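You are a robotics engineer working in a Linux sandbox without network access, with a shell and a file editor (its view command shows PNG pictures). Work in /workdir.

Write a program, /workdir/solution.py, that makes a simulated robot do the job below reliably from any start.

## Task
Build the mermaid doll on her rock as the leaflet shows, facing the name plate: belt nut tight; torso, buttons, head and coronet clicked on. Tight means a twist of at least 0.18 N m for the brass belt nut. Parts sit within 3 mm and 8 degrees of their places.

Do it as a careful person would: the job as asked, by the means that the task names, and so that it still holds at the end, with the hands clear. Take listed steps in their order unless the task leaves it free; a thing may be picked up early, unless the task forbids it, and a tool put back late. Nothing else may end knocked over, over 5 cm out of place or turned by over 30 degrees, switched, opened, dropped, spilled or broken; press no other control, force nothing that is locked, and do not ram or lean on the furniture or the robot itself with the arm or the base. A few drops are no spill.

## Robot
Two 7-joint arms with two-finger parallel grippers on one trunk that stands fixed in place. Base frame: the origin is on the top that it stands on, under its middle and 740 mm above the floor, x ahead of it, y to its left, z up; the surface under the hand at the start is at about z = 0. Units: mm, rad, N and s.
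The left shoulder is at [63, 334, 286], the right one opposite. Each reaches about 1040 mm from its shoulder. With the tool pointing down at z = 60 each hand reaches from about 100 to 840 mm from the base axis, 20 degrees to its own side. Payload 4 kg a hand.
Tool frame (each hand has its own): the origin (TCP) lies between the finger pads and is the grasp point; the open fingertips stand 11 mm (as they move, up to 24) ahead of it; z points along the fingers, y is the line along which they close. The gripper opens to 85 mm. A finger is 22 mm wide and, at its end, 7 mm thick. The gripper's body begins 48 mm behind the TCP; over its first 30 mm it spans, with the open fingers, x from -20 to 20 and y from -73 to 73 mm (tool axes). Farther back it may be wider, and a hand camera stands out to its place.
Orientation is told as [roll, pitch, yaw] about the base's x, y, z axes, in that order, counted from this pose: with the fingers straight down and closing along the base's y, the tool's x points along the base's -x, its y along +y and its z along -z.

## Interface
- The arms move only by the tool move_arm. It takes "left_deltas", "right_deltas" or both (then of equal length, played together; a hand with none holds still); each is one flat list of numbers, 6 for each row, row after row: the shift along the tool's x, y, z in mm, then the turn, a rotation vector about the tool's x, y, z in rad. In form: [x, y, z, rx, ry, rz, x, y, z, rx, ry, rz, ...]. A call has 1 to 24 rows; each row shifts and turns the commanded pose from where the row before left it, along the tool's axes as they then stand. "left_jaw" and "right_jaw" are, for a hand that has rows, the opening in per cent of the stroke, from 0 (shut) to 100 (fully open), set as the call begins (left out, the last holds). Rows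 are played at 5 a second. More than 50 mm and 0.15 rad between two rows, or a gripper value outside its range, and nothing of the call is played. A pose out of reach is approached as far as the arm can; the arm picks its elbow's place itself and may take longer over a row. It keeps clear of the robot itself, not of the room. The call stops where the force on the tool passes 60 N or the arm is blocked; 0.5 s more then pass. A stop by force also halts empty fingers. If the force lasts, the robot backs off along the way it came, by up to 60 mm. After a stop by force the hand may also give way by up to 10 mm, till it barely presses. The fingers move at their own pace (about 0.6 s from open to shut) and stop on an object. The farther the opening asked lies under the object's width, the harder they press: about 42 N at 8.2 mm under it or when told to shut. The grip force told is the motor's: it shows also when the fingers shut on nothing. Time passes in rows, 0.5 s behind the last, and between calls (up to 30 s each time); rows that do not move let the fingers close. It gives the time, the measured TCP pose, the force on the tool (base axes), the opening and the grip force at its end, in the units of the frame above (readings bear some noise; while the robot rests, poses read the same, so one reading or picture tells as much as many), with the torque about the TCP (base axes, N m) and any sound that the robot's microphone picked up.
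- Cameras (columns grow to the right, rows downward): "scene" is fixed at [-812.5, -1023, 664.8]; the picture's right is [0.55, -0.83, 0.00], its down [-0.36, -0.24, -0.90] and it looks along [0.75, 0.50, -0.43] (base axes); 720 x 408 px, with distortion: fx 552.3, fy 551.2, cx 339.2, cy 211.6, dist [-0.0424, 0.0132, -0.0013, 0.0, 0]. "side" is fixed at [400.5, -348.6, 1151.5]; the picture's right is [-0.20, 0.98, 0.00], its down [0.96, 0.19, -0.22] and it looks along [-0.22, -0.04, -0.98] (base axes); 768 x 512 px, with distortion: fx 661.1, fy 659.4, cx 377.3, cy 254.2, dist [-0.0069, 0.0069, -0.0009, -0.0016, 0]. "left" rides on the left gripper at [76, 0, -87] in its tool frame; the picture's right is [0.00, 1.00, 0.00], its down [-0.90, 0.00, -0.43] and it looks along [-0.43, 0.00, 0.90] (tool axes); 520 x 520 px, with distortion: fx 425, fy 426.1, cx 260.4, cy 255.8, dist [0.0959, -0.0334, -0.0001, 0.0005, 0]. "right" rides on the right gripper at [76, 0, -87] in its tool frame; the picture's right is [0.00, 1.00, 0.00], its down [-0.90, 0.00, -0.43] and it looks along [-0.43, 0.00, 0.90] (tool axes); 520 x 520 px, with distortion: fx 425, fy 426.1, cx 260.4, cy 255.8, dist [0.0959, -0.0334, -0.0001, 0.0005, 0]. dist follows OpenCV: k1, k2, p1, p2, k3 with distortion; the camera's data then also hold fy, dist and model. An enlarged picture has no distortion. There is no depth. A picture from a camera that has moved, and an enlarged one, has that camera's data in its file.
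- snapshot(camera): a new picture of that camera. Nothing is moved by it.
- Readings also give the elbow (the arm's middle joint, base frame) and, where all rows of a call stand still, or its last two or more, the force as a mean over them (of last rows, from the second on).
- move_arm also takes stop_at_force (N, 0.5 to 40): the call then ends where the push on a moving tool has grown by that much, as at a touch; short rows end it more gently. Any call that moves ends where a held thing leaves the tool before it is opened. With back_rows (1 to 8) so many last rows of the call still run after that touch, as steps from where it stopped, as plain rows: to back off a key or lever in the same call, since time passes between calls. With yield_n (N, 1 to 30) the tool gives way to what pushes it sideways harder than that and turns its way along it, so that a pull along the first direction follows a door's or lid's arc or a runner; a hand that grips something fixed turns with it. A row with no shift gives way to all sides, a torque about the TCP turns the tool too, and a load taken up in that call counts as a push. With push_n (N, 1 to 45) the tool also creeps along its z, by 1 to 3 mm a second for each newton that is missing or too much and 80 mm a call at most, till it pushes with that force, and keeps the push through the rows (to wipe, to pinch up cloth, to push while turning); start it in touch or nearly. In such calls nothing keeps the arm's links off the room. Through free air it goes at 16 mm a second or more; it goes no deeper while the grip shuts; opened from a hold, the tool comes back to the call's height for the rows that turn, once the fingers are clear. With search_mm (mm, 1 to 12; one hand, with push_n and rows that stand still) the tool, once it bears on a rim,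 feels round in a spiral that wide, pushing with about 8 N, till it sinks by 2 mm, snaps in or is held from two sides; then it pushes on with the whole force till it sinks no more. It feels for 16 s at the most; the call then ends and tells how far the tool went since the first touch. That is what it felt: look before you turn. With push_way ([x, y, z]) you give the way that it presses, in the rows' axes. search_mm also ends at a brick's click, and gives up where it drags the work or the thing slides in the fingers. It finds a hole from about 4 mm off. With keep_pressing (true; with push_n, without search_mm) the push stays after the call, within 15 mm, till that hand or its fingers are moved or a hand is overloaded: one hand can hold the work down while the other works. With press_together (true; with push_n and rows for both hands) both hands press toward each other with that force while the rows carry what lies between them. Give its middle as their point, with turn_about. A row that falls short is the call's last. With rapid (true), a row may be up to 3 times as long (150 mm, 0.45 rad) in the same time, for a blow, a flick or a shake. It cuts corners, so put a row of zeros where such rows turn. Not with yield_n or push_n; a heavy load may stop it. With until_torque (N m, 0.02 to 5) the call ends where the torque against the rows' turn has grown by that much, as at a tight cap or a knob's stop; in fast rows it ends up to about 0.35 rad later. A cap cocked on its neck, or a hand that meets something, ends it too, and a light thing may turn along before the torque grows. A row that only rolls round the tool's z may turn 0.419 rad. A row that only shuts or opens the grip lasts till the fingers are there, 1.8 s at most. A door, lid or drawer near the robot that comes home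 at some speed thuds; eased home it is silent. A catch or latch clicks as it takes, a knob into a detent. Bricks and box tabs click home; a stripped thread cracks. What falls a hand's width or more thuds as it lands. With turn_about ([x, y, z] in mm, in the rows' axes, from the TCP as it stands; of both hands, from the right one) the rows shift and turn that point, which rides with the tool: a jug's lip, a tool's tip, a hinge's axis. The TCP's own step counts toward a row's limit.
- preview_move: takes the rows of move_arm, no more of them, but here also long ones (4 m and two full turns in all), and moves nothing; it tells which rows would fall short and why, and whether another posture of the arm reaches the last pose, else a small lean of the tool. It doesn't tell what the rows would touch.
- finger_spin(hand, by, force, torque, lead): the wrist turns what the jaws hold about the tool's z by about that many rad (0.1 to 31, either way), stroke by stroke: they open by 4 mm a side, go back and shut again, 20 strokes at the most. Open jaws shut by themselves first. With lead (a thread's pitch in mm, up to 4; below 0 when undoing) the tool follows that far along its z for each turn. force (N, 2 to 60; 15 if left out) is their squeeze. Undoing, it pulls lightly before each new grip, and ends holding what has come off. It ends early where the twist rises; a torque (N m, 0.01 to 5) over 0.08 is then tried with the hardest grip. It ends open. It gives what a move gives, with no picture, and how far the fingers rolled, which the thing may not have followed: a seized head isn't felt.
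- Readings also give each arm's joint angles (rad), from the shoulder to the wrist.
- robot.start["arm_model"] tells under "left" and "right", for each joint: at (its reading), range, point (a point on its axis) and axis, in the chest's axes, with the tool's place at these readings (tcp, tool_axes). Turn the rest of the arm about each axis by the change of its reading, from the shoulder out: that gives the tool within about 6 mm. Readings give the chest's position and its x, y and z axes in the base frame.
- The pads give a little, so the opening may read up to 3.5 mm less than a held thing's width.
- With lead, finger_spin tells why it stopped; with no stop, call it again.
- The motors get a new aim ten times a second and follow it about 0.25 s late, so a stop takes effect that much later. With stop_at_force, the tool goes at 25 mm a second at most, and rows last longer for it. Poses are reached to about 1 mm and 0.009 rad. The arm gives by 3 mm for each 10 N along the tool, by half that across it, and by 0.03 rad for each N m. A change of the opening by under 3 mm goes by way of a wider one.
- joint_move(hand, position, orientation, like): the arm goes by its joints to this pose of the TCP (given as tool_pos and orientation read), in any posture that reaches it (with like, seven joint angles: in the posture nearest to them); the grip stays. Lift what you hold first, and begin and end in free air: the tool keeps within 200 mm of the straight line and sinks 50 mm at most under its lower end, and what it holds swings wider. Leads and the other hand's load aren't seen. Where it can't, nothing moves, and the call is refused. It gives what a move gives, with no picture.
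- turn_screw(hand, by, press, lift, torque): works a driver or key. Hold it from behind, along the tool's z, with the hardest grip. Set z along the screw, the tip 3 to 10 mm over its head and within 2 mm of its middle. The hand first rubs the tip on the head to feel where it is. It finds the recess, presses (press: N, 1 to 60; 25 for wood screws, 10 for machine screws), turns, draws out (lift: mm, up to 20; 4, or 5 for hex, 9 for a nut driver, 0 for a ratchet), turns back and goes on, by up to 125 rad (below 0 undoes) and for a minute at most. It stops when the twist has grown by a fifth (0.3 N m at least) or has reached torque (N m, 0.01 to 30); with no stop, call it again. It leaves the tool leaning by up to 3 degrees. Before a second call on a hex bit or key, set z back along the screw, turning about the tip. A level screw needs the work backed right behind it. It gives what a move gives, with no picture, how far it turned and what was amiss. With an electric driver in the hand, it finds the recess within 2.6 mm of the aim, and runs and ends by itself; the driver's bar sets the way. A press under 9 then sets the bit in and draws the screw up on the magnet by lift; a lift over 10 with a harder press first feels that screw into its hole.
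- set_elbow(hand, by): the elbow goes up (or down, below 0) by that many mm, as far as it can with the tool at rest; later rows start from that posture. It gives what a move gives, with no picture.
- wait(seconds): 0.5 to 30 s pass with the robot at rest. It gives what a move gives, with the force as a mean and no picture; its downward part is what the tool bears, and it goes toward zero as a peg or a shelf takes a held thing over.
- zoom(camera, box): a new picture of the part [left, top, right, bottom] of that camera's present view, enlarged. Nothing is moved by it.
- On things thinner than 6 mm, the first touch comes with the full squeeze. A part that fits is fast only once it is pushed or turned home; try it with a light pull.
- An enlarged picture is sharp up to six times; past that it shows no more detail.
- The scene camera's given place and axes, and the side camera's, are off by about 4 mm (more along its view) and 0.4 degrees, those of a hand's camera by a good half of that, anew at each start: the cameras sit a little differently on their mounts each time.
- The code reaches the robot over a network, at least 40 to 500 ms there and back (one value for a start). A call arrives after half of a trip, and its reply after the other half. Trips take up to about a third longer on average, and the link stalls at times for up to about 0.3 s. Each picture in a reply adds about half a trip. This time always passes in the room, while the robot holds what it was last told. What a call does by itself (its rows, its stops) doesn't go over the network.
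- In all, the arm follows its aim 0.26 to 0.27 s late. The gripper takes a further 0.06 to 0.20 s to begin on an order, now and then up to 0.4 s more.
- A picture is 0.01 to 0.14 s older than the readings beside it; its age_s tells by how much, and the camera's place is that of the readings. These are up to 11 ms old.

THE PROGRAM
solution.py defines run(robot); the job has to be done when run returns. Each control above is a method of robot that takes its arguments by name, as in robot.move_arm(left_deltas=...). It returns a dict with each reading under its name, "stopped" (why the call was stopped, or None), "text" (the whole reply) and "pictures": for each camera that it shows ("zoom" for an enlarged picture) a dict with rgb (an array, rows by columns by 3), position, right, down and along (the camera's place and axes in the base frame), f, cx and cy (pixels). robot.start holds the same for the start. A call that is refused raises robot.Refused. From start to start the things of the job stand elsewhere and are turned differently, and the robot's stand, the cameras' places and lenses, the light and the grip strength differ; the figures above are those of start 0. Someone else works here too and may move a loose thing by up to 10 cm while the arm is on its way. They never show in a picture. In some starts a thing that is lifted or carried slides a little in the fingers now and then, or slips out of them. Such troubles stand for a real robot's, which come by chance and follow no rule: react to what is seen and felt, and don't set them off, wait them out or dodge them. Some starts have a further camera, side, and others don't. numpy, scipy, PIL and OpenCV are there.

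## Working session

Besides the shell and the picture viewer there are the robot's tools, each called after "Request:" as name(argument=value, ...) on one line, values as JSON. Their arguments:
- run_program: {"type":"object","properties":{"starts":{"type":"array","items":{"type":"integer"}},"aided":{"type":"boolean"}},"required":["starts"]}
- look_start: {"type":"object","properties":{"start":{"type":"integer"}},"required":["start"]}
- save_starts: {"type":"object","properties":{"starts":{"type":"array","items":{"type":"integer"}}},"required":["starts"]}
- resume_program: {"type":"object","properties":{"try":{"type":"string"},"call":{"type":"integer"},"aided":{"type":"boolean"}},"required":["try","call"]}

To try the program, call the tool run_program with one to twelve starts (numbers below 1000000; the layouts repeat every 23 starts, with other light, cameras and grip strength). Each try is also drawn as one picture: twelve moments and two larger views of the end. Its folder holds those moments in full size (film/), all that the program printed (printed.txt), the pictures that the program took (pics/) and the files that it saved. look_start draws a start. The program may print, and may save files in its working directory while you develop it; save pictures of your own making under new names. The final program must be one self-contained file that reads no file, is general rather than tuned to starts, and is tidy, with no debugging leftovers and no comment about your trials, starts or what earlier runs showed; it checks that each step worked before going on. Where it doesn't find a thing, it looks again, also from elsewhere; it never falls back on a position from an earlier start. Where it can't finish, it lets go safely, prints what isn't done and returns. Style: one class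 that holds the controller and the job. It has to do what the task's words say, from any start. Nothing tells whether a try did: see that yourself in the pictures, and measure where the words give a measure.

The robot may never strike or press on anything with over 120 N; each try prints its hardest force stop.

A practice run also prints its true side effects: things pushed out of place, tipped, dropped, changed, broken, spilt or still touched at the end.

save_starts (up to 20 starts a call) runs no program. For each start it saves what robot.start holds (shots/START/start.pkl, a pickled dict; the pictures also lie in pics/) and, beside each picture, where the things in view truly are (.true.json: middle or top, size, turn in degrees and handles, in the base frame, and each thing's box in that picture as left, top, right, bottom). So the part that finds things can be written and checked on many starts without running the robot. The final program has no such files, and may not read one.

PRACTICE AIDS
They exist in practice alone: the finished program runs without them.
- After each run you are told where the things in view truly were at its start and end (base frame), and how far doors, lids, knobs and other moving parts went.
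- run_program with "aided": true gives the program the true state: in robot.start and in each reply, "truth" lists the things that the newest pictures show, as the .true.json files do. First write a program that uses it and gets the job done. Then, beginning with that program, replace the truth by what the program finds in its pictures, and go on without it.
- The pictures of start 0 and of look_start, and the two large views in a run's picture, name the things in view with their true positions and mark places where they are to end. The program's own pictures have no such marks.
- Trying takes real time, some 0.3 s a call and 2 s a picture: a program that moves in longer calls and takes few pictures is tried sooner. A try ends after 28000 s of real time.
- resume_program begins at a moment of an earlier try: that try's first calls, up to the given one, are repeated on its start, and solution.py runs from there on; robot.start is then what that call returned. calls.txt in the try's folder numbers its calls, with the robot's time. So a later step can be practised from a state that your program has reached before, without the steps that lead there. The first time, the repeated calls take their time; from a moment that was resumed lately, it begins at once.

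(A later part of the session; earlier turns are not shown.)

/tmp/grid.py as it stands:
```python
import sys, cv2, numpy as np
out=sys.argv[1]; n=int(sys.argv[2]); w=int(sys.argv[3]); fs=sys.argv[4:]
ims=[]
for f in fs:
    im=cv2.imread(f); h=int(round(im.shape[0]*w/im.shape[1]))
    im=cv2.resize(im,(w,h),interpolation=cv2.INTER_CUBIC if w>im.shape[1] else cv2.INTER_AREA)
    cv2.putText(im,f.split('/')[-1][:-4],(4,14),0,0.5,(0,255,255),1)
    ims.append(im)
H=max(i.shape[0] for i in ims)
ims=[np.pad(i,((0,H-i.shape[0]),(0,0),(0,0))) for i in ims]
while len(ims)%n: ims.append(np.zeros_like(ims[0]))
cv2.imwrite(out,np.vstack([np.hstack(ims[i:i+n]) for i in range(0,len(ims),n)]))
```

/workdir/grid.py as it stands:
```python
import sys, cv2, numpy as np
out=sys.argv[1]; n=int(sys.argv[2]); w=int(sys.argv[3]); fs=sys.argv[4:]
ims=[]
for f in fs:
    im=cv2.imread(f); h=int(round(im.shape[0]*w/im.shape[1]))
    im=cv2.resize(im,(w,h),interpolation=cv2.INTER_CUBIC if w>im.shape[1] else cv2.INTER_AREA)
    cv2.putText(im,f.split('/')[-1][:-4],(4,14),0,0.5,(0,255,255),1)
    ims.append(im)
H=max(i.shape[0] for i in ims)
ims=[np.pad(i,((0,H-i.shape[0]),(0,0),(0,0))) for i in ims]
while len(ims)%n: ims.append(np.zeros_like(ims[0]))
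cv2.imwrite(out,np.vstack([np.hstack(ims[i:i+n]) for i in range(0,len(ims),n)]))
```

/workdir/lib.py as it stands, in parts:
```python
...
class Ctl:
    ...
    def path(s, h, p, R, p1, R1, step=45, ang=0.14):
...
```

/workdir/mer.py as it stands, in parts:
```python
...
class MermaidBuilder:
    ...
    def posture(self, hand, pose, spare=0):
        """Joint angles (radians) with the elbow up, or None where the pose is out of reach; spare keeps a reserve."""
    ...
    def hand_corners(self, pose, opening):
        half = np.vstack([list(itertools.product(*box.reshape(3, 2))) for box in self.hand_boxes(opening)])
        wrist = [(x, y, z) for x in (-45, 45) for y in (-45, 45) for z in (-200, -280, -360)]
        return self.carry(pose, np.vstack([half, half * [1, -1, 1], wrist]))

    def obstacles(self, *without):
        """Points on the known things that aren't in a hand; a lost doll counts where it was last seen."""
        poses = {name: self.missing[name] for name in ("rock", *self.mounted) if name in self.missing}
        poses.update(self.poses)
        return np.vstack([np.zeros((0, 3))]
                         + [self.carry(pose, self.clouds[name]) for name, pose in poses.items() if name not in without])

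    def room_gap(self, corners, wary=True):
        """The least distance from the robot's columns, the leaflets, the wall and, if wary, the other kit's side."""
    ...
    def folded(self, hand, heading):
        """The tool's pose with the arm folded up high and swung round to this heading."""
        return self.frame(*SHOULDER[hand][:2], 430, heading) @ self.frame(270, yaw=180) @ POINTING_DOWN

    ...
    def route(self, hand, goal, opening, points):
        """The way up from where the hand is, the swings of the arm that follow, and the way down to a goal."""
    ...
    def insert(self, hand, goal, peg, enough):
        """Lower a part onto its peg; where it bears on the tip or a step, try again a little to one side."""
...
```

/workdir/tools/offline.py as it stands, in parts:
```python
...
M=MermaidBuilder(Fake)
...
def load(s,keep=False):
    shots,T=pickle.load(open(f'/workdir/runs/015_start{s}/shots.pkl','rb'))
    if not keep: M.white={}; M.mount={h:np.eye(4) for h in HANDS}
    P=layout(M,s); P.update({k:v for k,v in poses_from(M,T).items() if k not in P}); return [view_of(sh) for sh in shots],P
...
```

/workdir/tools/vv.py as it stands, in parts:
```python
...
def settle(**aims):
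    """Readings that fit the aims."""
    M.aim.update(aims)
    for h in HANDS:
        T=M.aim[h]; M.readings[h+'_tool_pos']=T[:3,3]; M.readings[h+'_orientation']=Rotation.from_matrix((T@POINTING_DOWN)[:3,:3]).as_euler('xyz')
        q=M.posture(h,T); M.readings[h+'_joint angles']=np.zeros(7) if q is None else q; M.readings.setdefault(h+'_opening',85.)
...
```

```bash
cd /workdir; cp solution.py /workdir/fallback_028.py; for d in runs/028_*; do echo "-- $d $(tail -1 $d/log.txt)"; grep -E "Setback|PUSH_DOWN|TURN_|TAKE_OFF|SET_DOWN|SLIDE .* True|RAKE|LYING" $d/log.txt | cut -c1-135; done
```

```text
-- runs/028_start461 [605 1312s] END real 1728 cpu 52
[60 143s] Setback: the urchin is not where it was.
[67 155s]  LYING #28-30 urchin [590.  352.1   9.5] lean 0 [41.7 41.4 42.1 40.1 42.5 43.5] cpu 2 []
[201 413s]  PUSH_DOWN fin
-- runs/028_start462 [631 1235s] END real 1642 cpu 57
[123 223s] Setback: a move was stopped: stopped (left hand): the force on the tool passed its limit at 60 N (the readings are from afte
[199 356s]  SLIDE fin True
[244 436s] Setback: the purple tail section is not where it was.
[254 455s]  LYING #82-84 purple tail section [ 158.2 -125.4   12. ] lean 0 [73.7 80.1 88.6 88.8 88.6 89. ] cpu 4 []
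-- runs/028_start464 [639 1273s] END real 1729 cpu 53
[154 296s]  SLIDE coral True
[207 381s]  TURN_FIN -12.1
[278 511s] Setback: the teal tail section is not where it was.
[285 522s]  LYING #100-102 teal tail section [457.6 289.8  12. ] lean 0 [51.7 50.8 57.5 52.1 58.  81. ] cpu 2 []
-- runs/028_start465 [606 1194s] END real 1706 cpu 49
[122 231s]  SLIDE seaweed True
[500 1021s]  PUSH_DOWN left button
-- runs/028_start466 [637 1313s] END real 1803 cpu 51
[97 206s]  SLIDE starfish True
[205 385s]  PUSH_DOWN fin
[468 1019s]  PUSH_DOWN left arm
[475 1028s]  PUSH_DOWN left arm
-- runs/028_start467 [610 1362s] END real 1842 cpu 52
[174 326s]  SLIDE fin True
[307 566s] Setback: the frill is not where it was.
[316 578s]  LYING #111-115 frill [504.9 428.6   5. ] lean 0 [73.8 73.4 73.7 73.5 73.3 67.5] cpu 2 []
-- runs/028_start470 [647 1539s] END real 1904 cpu 54
[95 236s] Setback: a move was stopped: stopped in row 6 (right hand): the held thing left the tool; the commanded pose is now the measu
[110 286s]  LYING #37-39 starfish [172.5 396.9   7. ] lean 0 [78.7 78.5 78.4 78.6 78.5 68. ] cpu 3 []
[126 327s]  SLIDE starfish True
[237 547s]  PUSH_DOWN fin
-- runs/028_start472 [609 1338s] END real 1678 cpu 50
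[176 355s]  SLIDE fin True
[201 409s]  PUSH_DOWN fin
-- runs/028_start475 [621 1482s] END real 1948 cpu 261
[192 368s]  PUSH_DOWN fin
[569 1167s] Setback: a move was stopped: stopped in row 3 (left hand): the held thing left the tool; the commanded pose is now the meas
[586 1210s]  LYING #206-209 coronet none [18.5 19.9 24.9 27.  24.5 26.2] cpu 5 []
[599 1244s]  LYING #210-214 coronet none [12.  12.5 11.5 10.6 19.5 18.7] cpu 5 []
[608 1262s]  LYING #215-219 coronet [ 508.1 -110.1   14. ] lean 116 [29.3 33.3 36.  40.6 46.3 41.9] cpu 5 []
[608 1262s]  RAKE coronet False
[608 1262s] Setback: there is no free grip on the coronet.
[609 1286s]  RAKE coronet False
[609 1286s] Setback: there is no free grip on the coronet.
[610 1309s]  RAKE coronet False
[610 1309s] Setback: there is no free grip on the coronet.
[611 1332s]  RAKE coronet False
[611 1332s] Setback: there is no free grip on the coronet.
[612 1356s]  RAKE coronet False
[612 1356s] Setback: there is no free grip on the coronet.
[613 1379s]  RAKE coronet False
[613 1379s] Setback: there is no free grip on the coronet.
[614 1402s]  RAKE coronet False
[614 1402s] Setback: there is no free grip on the coronet.
[615 1425s]  RAKE coronet False
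[615 1425s] Setback: there is no free grip on the coronet.
[616 1448s]  RAKE coronet False
[616 1448s] Setback: there is no free grip on the coronet.
-- runs/028_start477 [604 1362s] END real 1715 cpu 50
[174 368s]  SLIDE fin True
[205 427s]  PUSH_DOWN fin
-- runs/028_start478 [641 1538s] END real 1901 cpu 56
[87 208s] Setback: the fingers did not shut on the starfish.
[99 246s]  LYING #36-38 starfish [154.4 367.4   7. ] lean 0 [77.9 78.2 77.9 78.  78.1 77.7] cpu 4 []
[110 268s]  SLIDE starfish True
[230 524s]  PUSH_DOWN fin
[345 774s] Setback: the frill is not where it was.
[354 788s]  LYING #119-123 frill [487.2 399.5   5. ] lean 0 [76.1 69.2 69.8 74.9 75.8 76.3] cpu 3 []
-- runs/028_start482 [626 1471s] END real 1791 cpu 56
[195 430s]  SLIDE fin True
[225 497s]  PUSH_DOWN fin
[233 520s]  TURN_FIN 3.7
```

```bash
cd /workdir; grep -n -B14 -A8 "passed its limit" runs/028_start462/log.txt | cut -c1-330 | head -40; echo; grep -B8 -A3 "1167s. Setback" runs/028_start475/log.txt | cut -c1-220; sed -n '112,124p' runs/028_start462/calls.txt | paste -sd'|'; cd tools; python3 vv.py 4 390 028_start475 o 206 210 215 n 216-219 205
```

```text
46-[98 183s]  examine #38 l starfish 0.80 [ 163.4 -191.3   -0. ] 10 d [ 0.3  0.3 -0.   0.  -0.  -0.1]
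47-[100 186s]  examine #39 l starfish 0.77 [ 163.7 -191.3   -0. ] 9 d [ 0.3 -0.1 -0.   0.  -0.  -0.2]
48-[102 190s]  jaws -45: w 39.9 grip 42 dz 1.3 [-1.   0.6  3.3]
49-[103 190s]  load #40 0.76/0.77 [ 1.1 -0.  -0.1 -0.5 -0.3 -0.3] w 39.9 to seat 
50-[109 202s]  doll #41 0.74 [ 0.4  0.3  0.  -0.  -0.  -0.2]
51-[110 202s]  peg #42 [73.7 72.9] [-0.3  0.1 -0.  -0.  -0.  -0. ]
52-[112 204s]  load #43 0.83/0.85 [ 0.1 -0.  -0.  -0.   0.  -0.1] w 39.9 to seat [ 1.1  0.6 22.6]
53-[114 206s]  load #44 0.83/0.86 [-0.  0. -0. -0. -0. -0.] w 39.9 to seat [ 0.3 -0.3 12.3]
54-[115 209s]  lower left 0.4 of 10 F [0.4 3.5 2.2]
55-[116 211s]  jaws 48: w 48.8 grip 0 dz 1.4 [0.5 0.  0.4]
56-[119 214s]  doll #45 0.77 [ 0.1 -0.6 -0.   0.   0.  -0. ]
57-[120 214s]  INSPECT #46 starfish 0.85 height 1.3 lean 0.0 turn 0.4 xy [ 0.3 -0.2]
58-[120 214s] == seaweed real 252 cpu 14
59-[120 214s]  grasp seaweed right cost 28 tilt 6 w 21 lean 0
60:[123 223s]    ['swing'] joint_move stopped (left hand): the force on the tool passed its limit at 60 N (the readings are from after the stop)  F [ 0.  -0.3  0. ] w 85.0 z 433.4
61:[123 223s] Setback: a move was stopped: stopped (left hand): the force on the tool passed its limit at 60 N (the readings are from after the stop); the commanded pose is now the measured one.
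62-[124 224s]  jaws 94: w 85.0 grip 0 dz 23.9 [ 0.6  0.3 -0.3]
63-[124 224s] == seaweed real 261 cpu 14
64-[124 224s]  grasp seaweed right cost 28 tilt 6 w 21 lean 0
65-[126 228s]  jaws 33: w 33.3 grip 0 dz 0.0 [ 0.7 -0.1  0.7]
66-[130 239s]  examine #47 r seaweed 0.81 [151.6 -96.2  -0. ] -82 d [-0.3 -1.  -0.   0.  -0.  -1. ]
67-[132 243s]  examine #48 r seaweed 0.78 [151.3 -96.2   0. ] -82 d [ 0.  -0.3  0.   0.   0.  -0.5]
68-[134 246s]  jaws -64: w 20.8 grip 42 dz 0.6 [ 0.8  0.5 -0.3]
69-[135 246s]  load #49 0.70/0.70 [ 0.1 -0.3 -0.   0.4  1.2  0.3] w 20.8 to seat 

[557 1143s] == coronet real 1518 cpu 45
[557 1143s]  grasp coronet left cost 4 tilt 0 w 20 lean 0
[559 1146s]  jaws 32: w 32.8 grip 0 dz -0.7 [ 0.4  0.6 -0.1]
[562 1157s]  examine #203 l coronet 0.82 [ 153.  -158.7    8. ] -108 d [-0.2 -0.4  0.   0.   0.  -0. ]
[564 1160s]  examine #204 l coronet 0.86 [ 153.  -158.6    8. ] -108 d [-0.1  0.   0.   0.   0.  -0.2]
[566 1164s]  jaws -64: w 20.5 grip 41 dz 0.4 [ 0.2 -0.3 -0.8]
[567 1164s]  load #205 0.80/0.81 [-0.5  0.1 -0.  -0.1 -0.5 -0.6] w 20.5 to seat 
[569 1167s]    ['lift'] move_arm stopped in row 3 (left hand): the held thing left the tool  F [ 0.  -0.8  0. ] w 0.0 z 60.4
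[569 1167s] Setback: a move was stopped: stopped in row 3 (left hand): the held thing left the tool; the commanded pose is now the measured one.
[570 1168s]  jaws 9: w 9.8 grip 0 dz 1.2 [-0.2  0.5 -0.1]
[571 1172s] == coronet real 1546 cpu 46
[571 1172s]  search ('coronet',)
112 203.7 s zoom|113 206.0 s move_arm|114 206.0 s zoom|115 209.3 s move_arm|116 210.8 s move_arm|117 212.3 s move_arm|118 213.8 s move_arm|119 213.8 s zoom|120 214.0 s zoom|121 215.8 s move_arm|122 220.3 s joint_move|123 223.0 s joint_move|124 223.8 s move_arm
```

View /tmp/g.png

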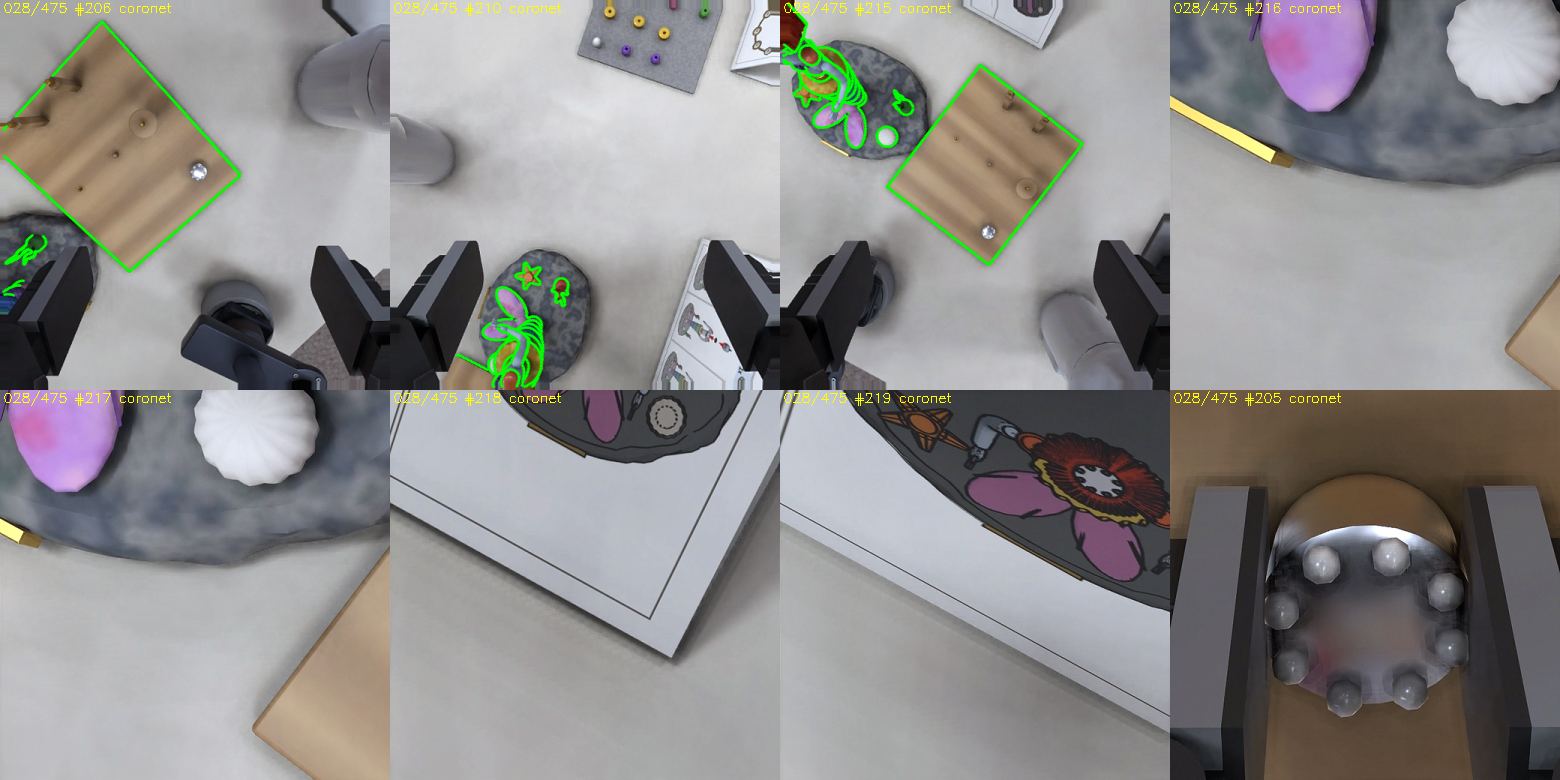

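```bash
cd /workdir/tools; cat > /tmp/t3.py <<'EOF'
import sys; sys.path.insert(0,'/workdir/tools')
from vv import *
np.set_printoptions(precision=2,suppress=True,linewidth=200)
st,n=pickle.load(open(glob.glob('/workdir/runs/028_start462/state_seaweed_120.pkl')[0],'rb')); M.__dict__.update(st); settle()
st2,n=pickle.load(open(glob.glob('/workdir/runs/028_start462/state_seaweed_124.pkl')[0],'rb'))
def show(t,T): print(t,T[:3,3],'z',T[:3,2],'x',T[:3,0],M.posture('left',T),'room %.0f'%M.room_gap(M.hand_corners(T,85)))
show('start',M.aim['left']); show('stopped',st2['aim']['left'])
r,s,f=M.route('left',M.folded('left',105),85,M.obstacles())
for T in r: show('rise',T)
for T in s: show('swing',T)
C=M.hand_corners(st2['aim']['left'],85); print(C[np.argsort(np.hypot(C[:,0],C[:,1]))[:5]])
EOF
python3 /tmp/t3.py; ls ../runs/028_start462 ../runs/028_start462/film | head -60 | paste -sd' '; head -c 600 ../runs/028_start462/printed.txt; python3 - <<'EOF'
from PIL import Image
a=Image.open('/workdir/start0/pics/000_scene.png'); b=Image.open('/workdir/start0/pics/000_side.png'); print(a.size,b.size)
EOF
ls ../shots
```

```text
start [ 225.86 -363.18  120.56] z [-0.32 -0.27 -0.91] x [-0.69 -0.58  0.42] [ 1.16  1.05 -0.    0.83 -0.46  1.17  1.44] room 60
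stopped [299.8 654.6 433.6] z [ 0.11 -0.02 -0.99] x [0.77 0.63 0.07] [-1.01  0.18 -0.    1.25 -0.1   1.66  0.31] room 348
rise [ 225.86 -363.18  290.  ] z [-0.32 -0.27 -0.91] x [-0.69 -0.58  0.42] [ 1.16  1.01 -0.    0.37 -0.42  1.63  1.23] room 52
swing [567.61 439.92 409.7 ] z [ 0.13 -0.17 -0.98] x [ 0.94 -0.28  0.18] [-0.34  0.45 -0.    0.96 -0.21  1.66  0.62] room 103
swing [ -9.88 590.8  430.  ] z [ 0.  0. -1.] x [-0.26  0.97  0.  ] [-1.83 -0.1  -0.    1.56 -0.    1.68  0.  ] room 219
[[254.9  596.91 791.8 ]
 [263.45 595.66 712.27]
 [272.   594.41 632.73]
 [255.12 607.09 550.25]
 [259.29 606.49 511.48]]
../runs/028_start462: calls.txt film film.png log.txt pics printed.txt solution.py state_blue_tail_section_279.pkl state_coral_154.pkl state_coronet_605.pkl state_fin_188.pkl state_frill_353.pkl state_green_tail_section_330.pkl state_head_557.pkl state_left_arm_463.pkl state_left_button_510.pkl state_necklace_535.pkl state_nut_381.pkl state_purple_tail_section_238.pkl state_purple_tail_section_246.pkl state_right_arm_441.pkl state_right_button_488.pkl state_seaweed_120.pkl state_seaweed_124.pkl state_starfish_90.pkl state_teal_tail_section_305.pkl state_torso_419.pkl state_urchin_59.pkl state_wig_580.pkl v  ../runs/028_start462/film: 00_0s.png 01_42s.png 02_85s.png 03_127s.png 04_181s.png 05_258s.png 06_358s.png 07_499s.png 08_691s.png 09_903s.png 10_1057s.png 11_1235s.png
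The mermaid is built.
(720, 408) (768, 512)
0
1
10
11
12
13
14
15
16
17
18
19
2
20
21
22
3
4
5
6
7
8
9
```

```bash
cd /workdir; ls shots/2/pics; python3 grid.py /tmp/g.png 2 780 runs/028_start462/film/04_181s.png runs/028_start462/film/05_258s.png shots/2/pics/*scene.png start0/pics/000_side.png
```

```text
000_left.json
000_left.png
000_left.true.json
000_right.json
000_right.png
000_right.true.json
000_scene.json
000_scene.png
000_scene.true.json
000_side.json
000_side.png
000_side.true.json
```

View /tmp/g.png

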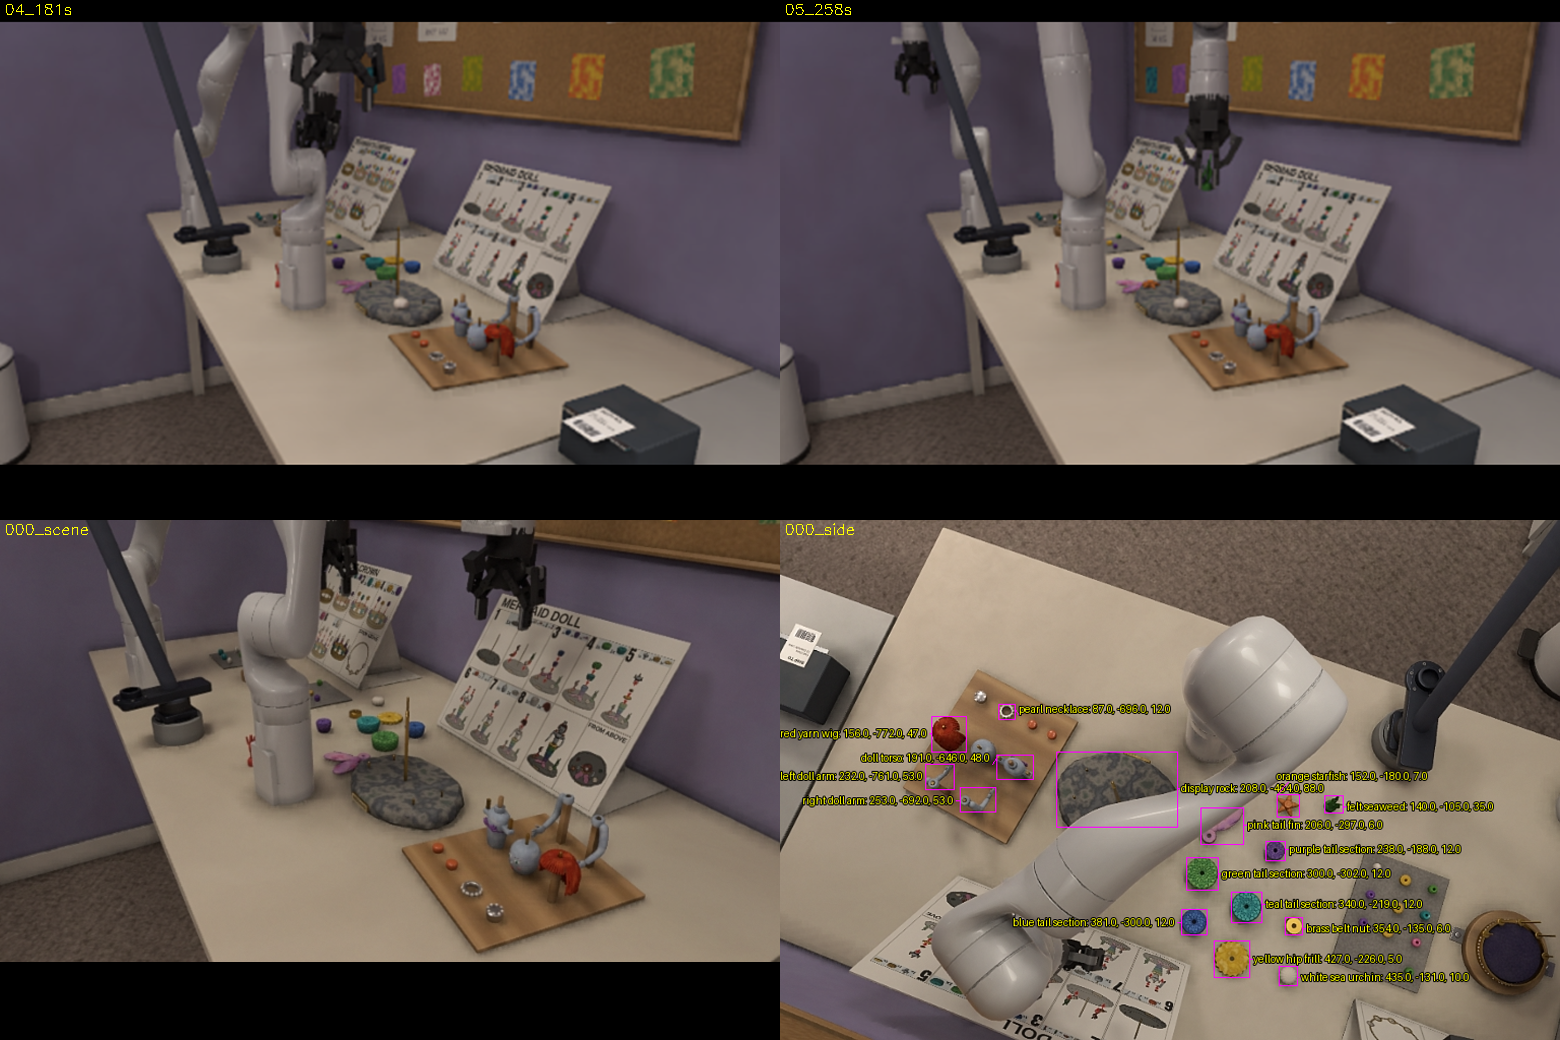

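```bash
cd /workdir; ls; wc -l src/*.py
```

```text
__pycache__
build.py
dev.py
fallback_028.py
grid.py
lc
ld
lg
lib.py
mer.py
pics
runs
shots
solution.py
src
src_ctx10
src_ctx5
src_ctx8
src_ctx9
start0
tools
    24 src/00_head.py
     9 src/01_robot.py
    15 src/02_colours.py
    65 src/03_shapes.py
    63 src/04_parts.py
    44 src/05_class.py
   119 src/10_geometry.py
   205 src/20_fit.py
   111 src/25_look.py
   100 src/30_room.py
   209 src/40_moves.py
   252 src/50_plan.py
   293 src/60_find.py
   517 src/70_job.py
  2026 total
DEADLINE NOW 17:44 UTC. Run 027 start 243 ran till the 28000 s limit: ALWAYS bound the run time
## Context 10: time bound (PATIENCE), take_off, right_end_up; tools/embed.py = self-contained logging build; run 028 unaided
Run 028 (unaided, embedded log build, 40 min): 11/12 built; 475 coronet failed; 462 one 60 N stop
```

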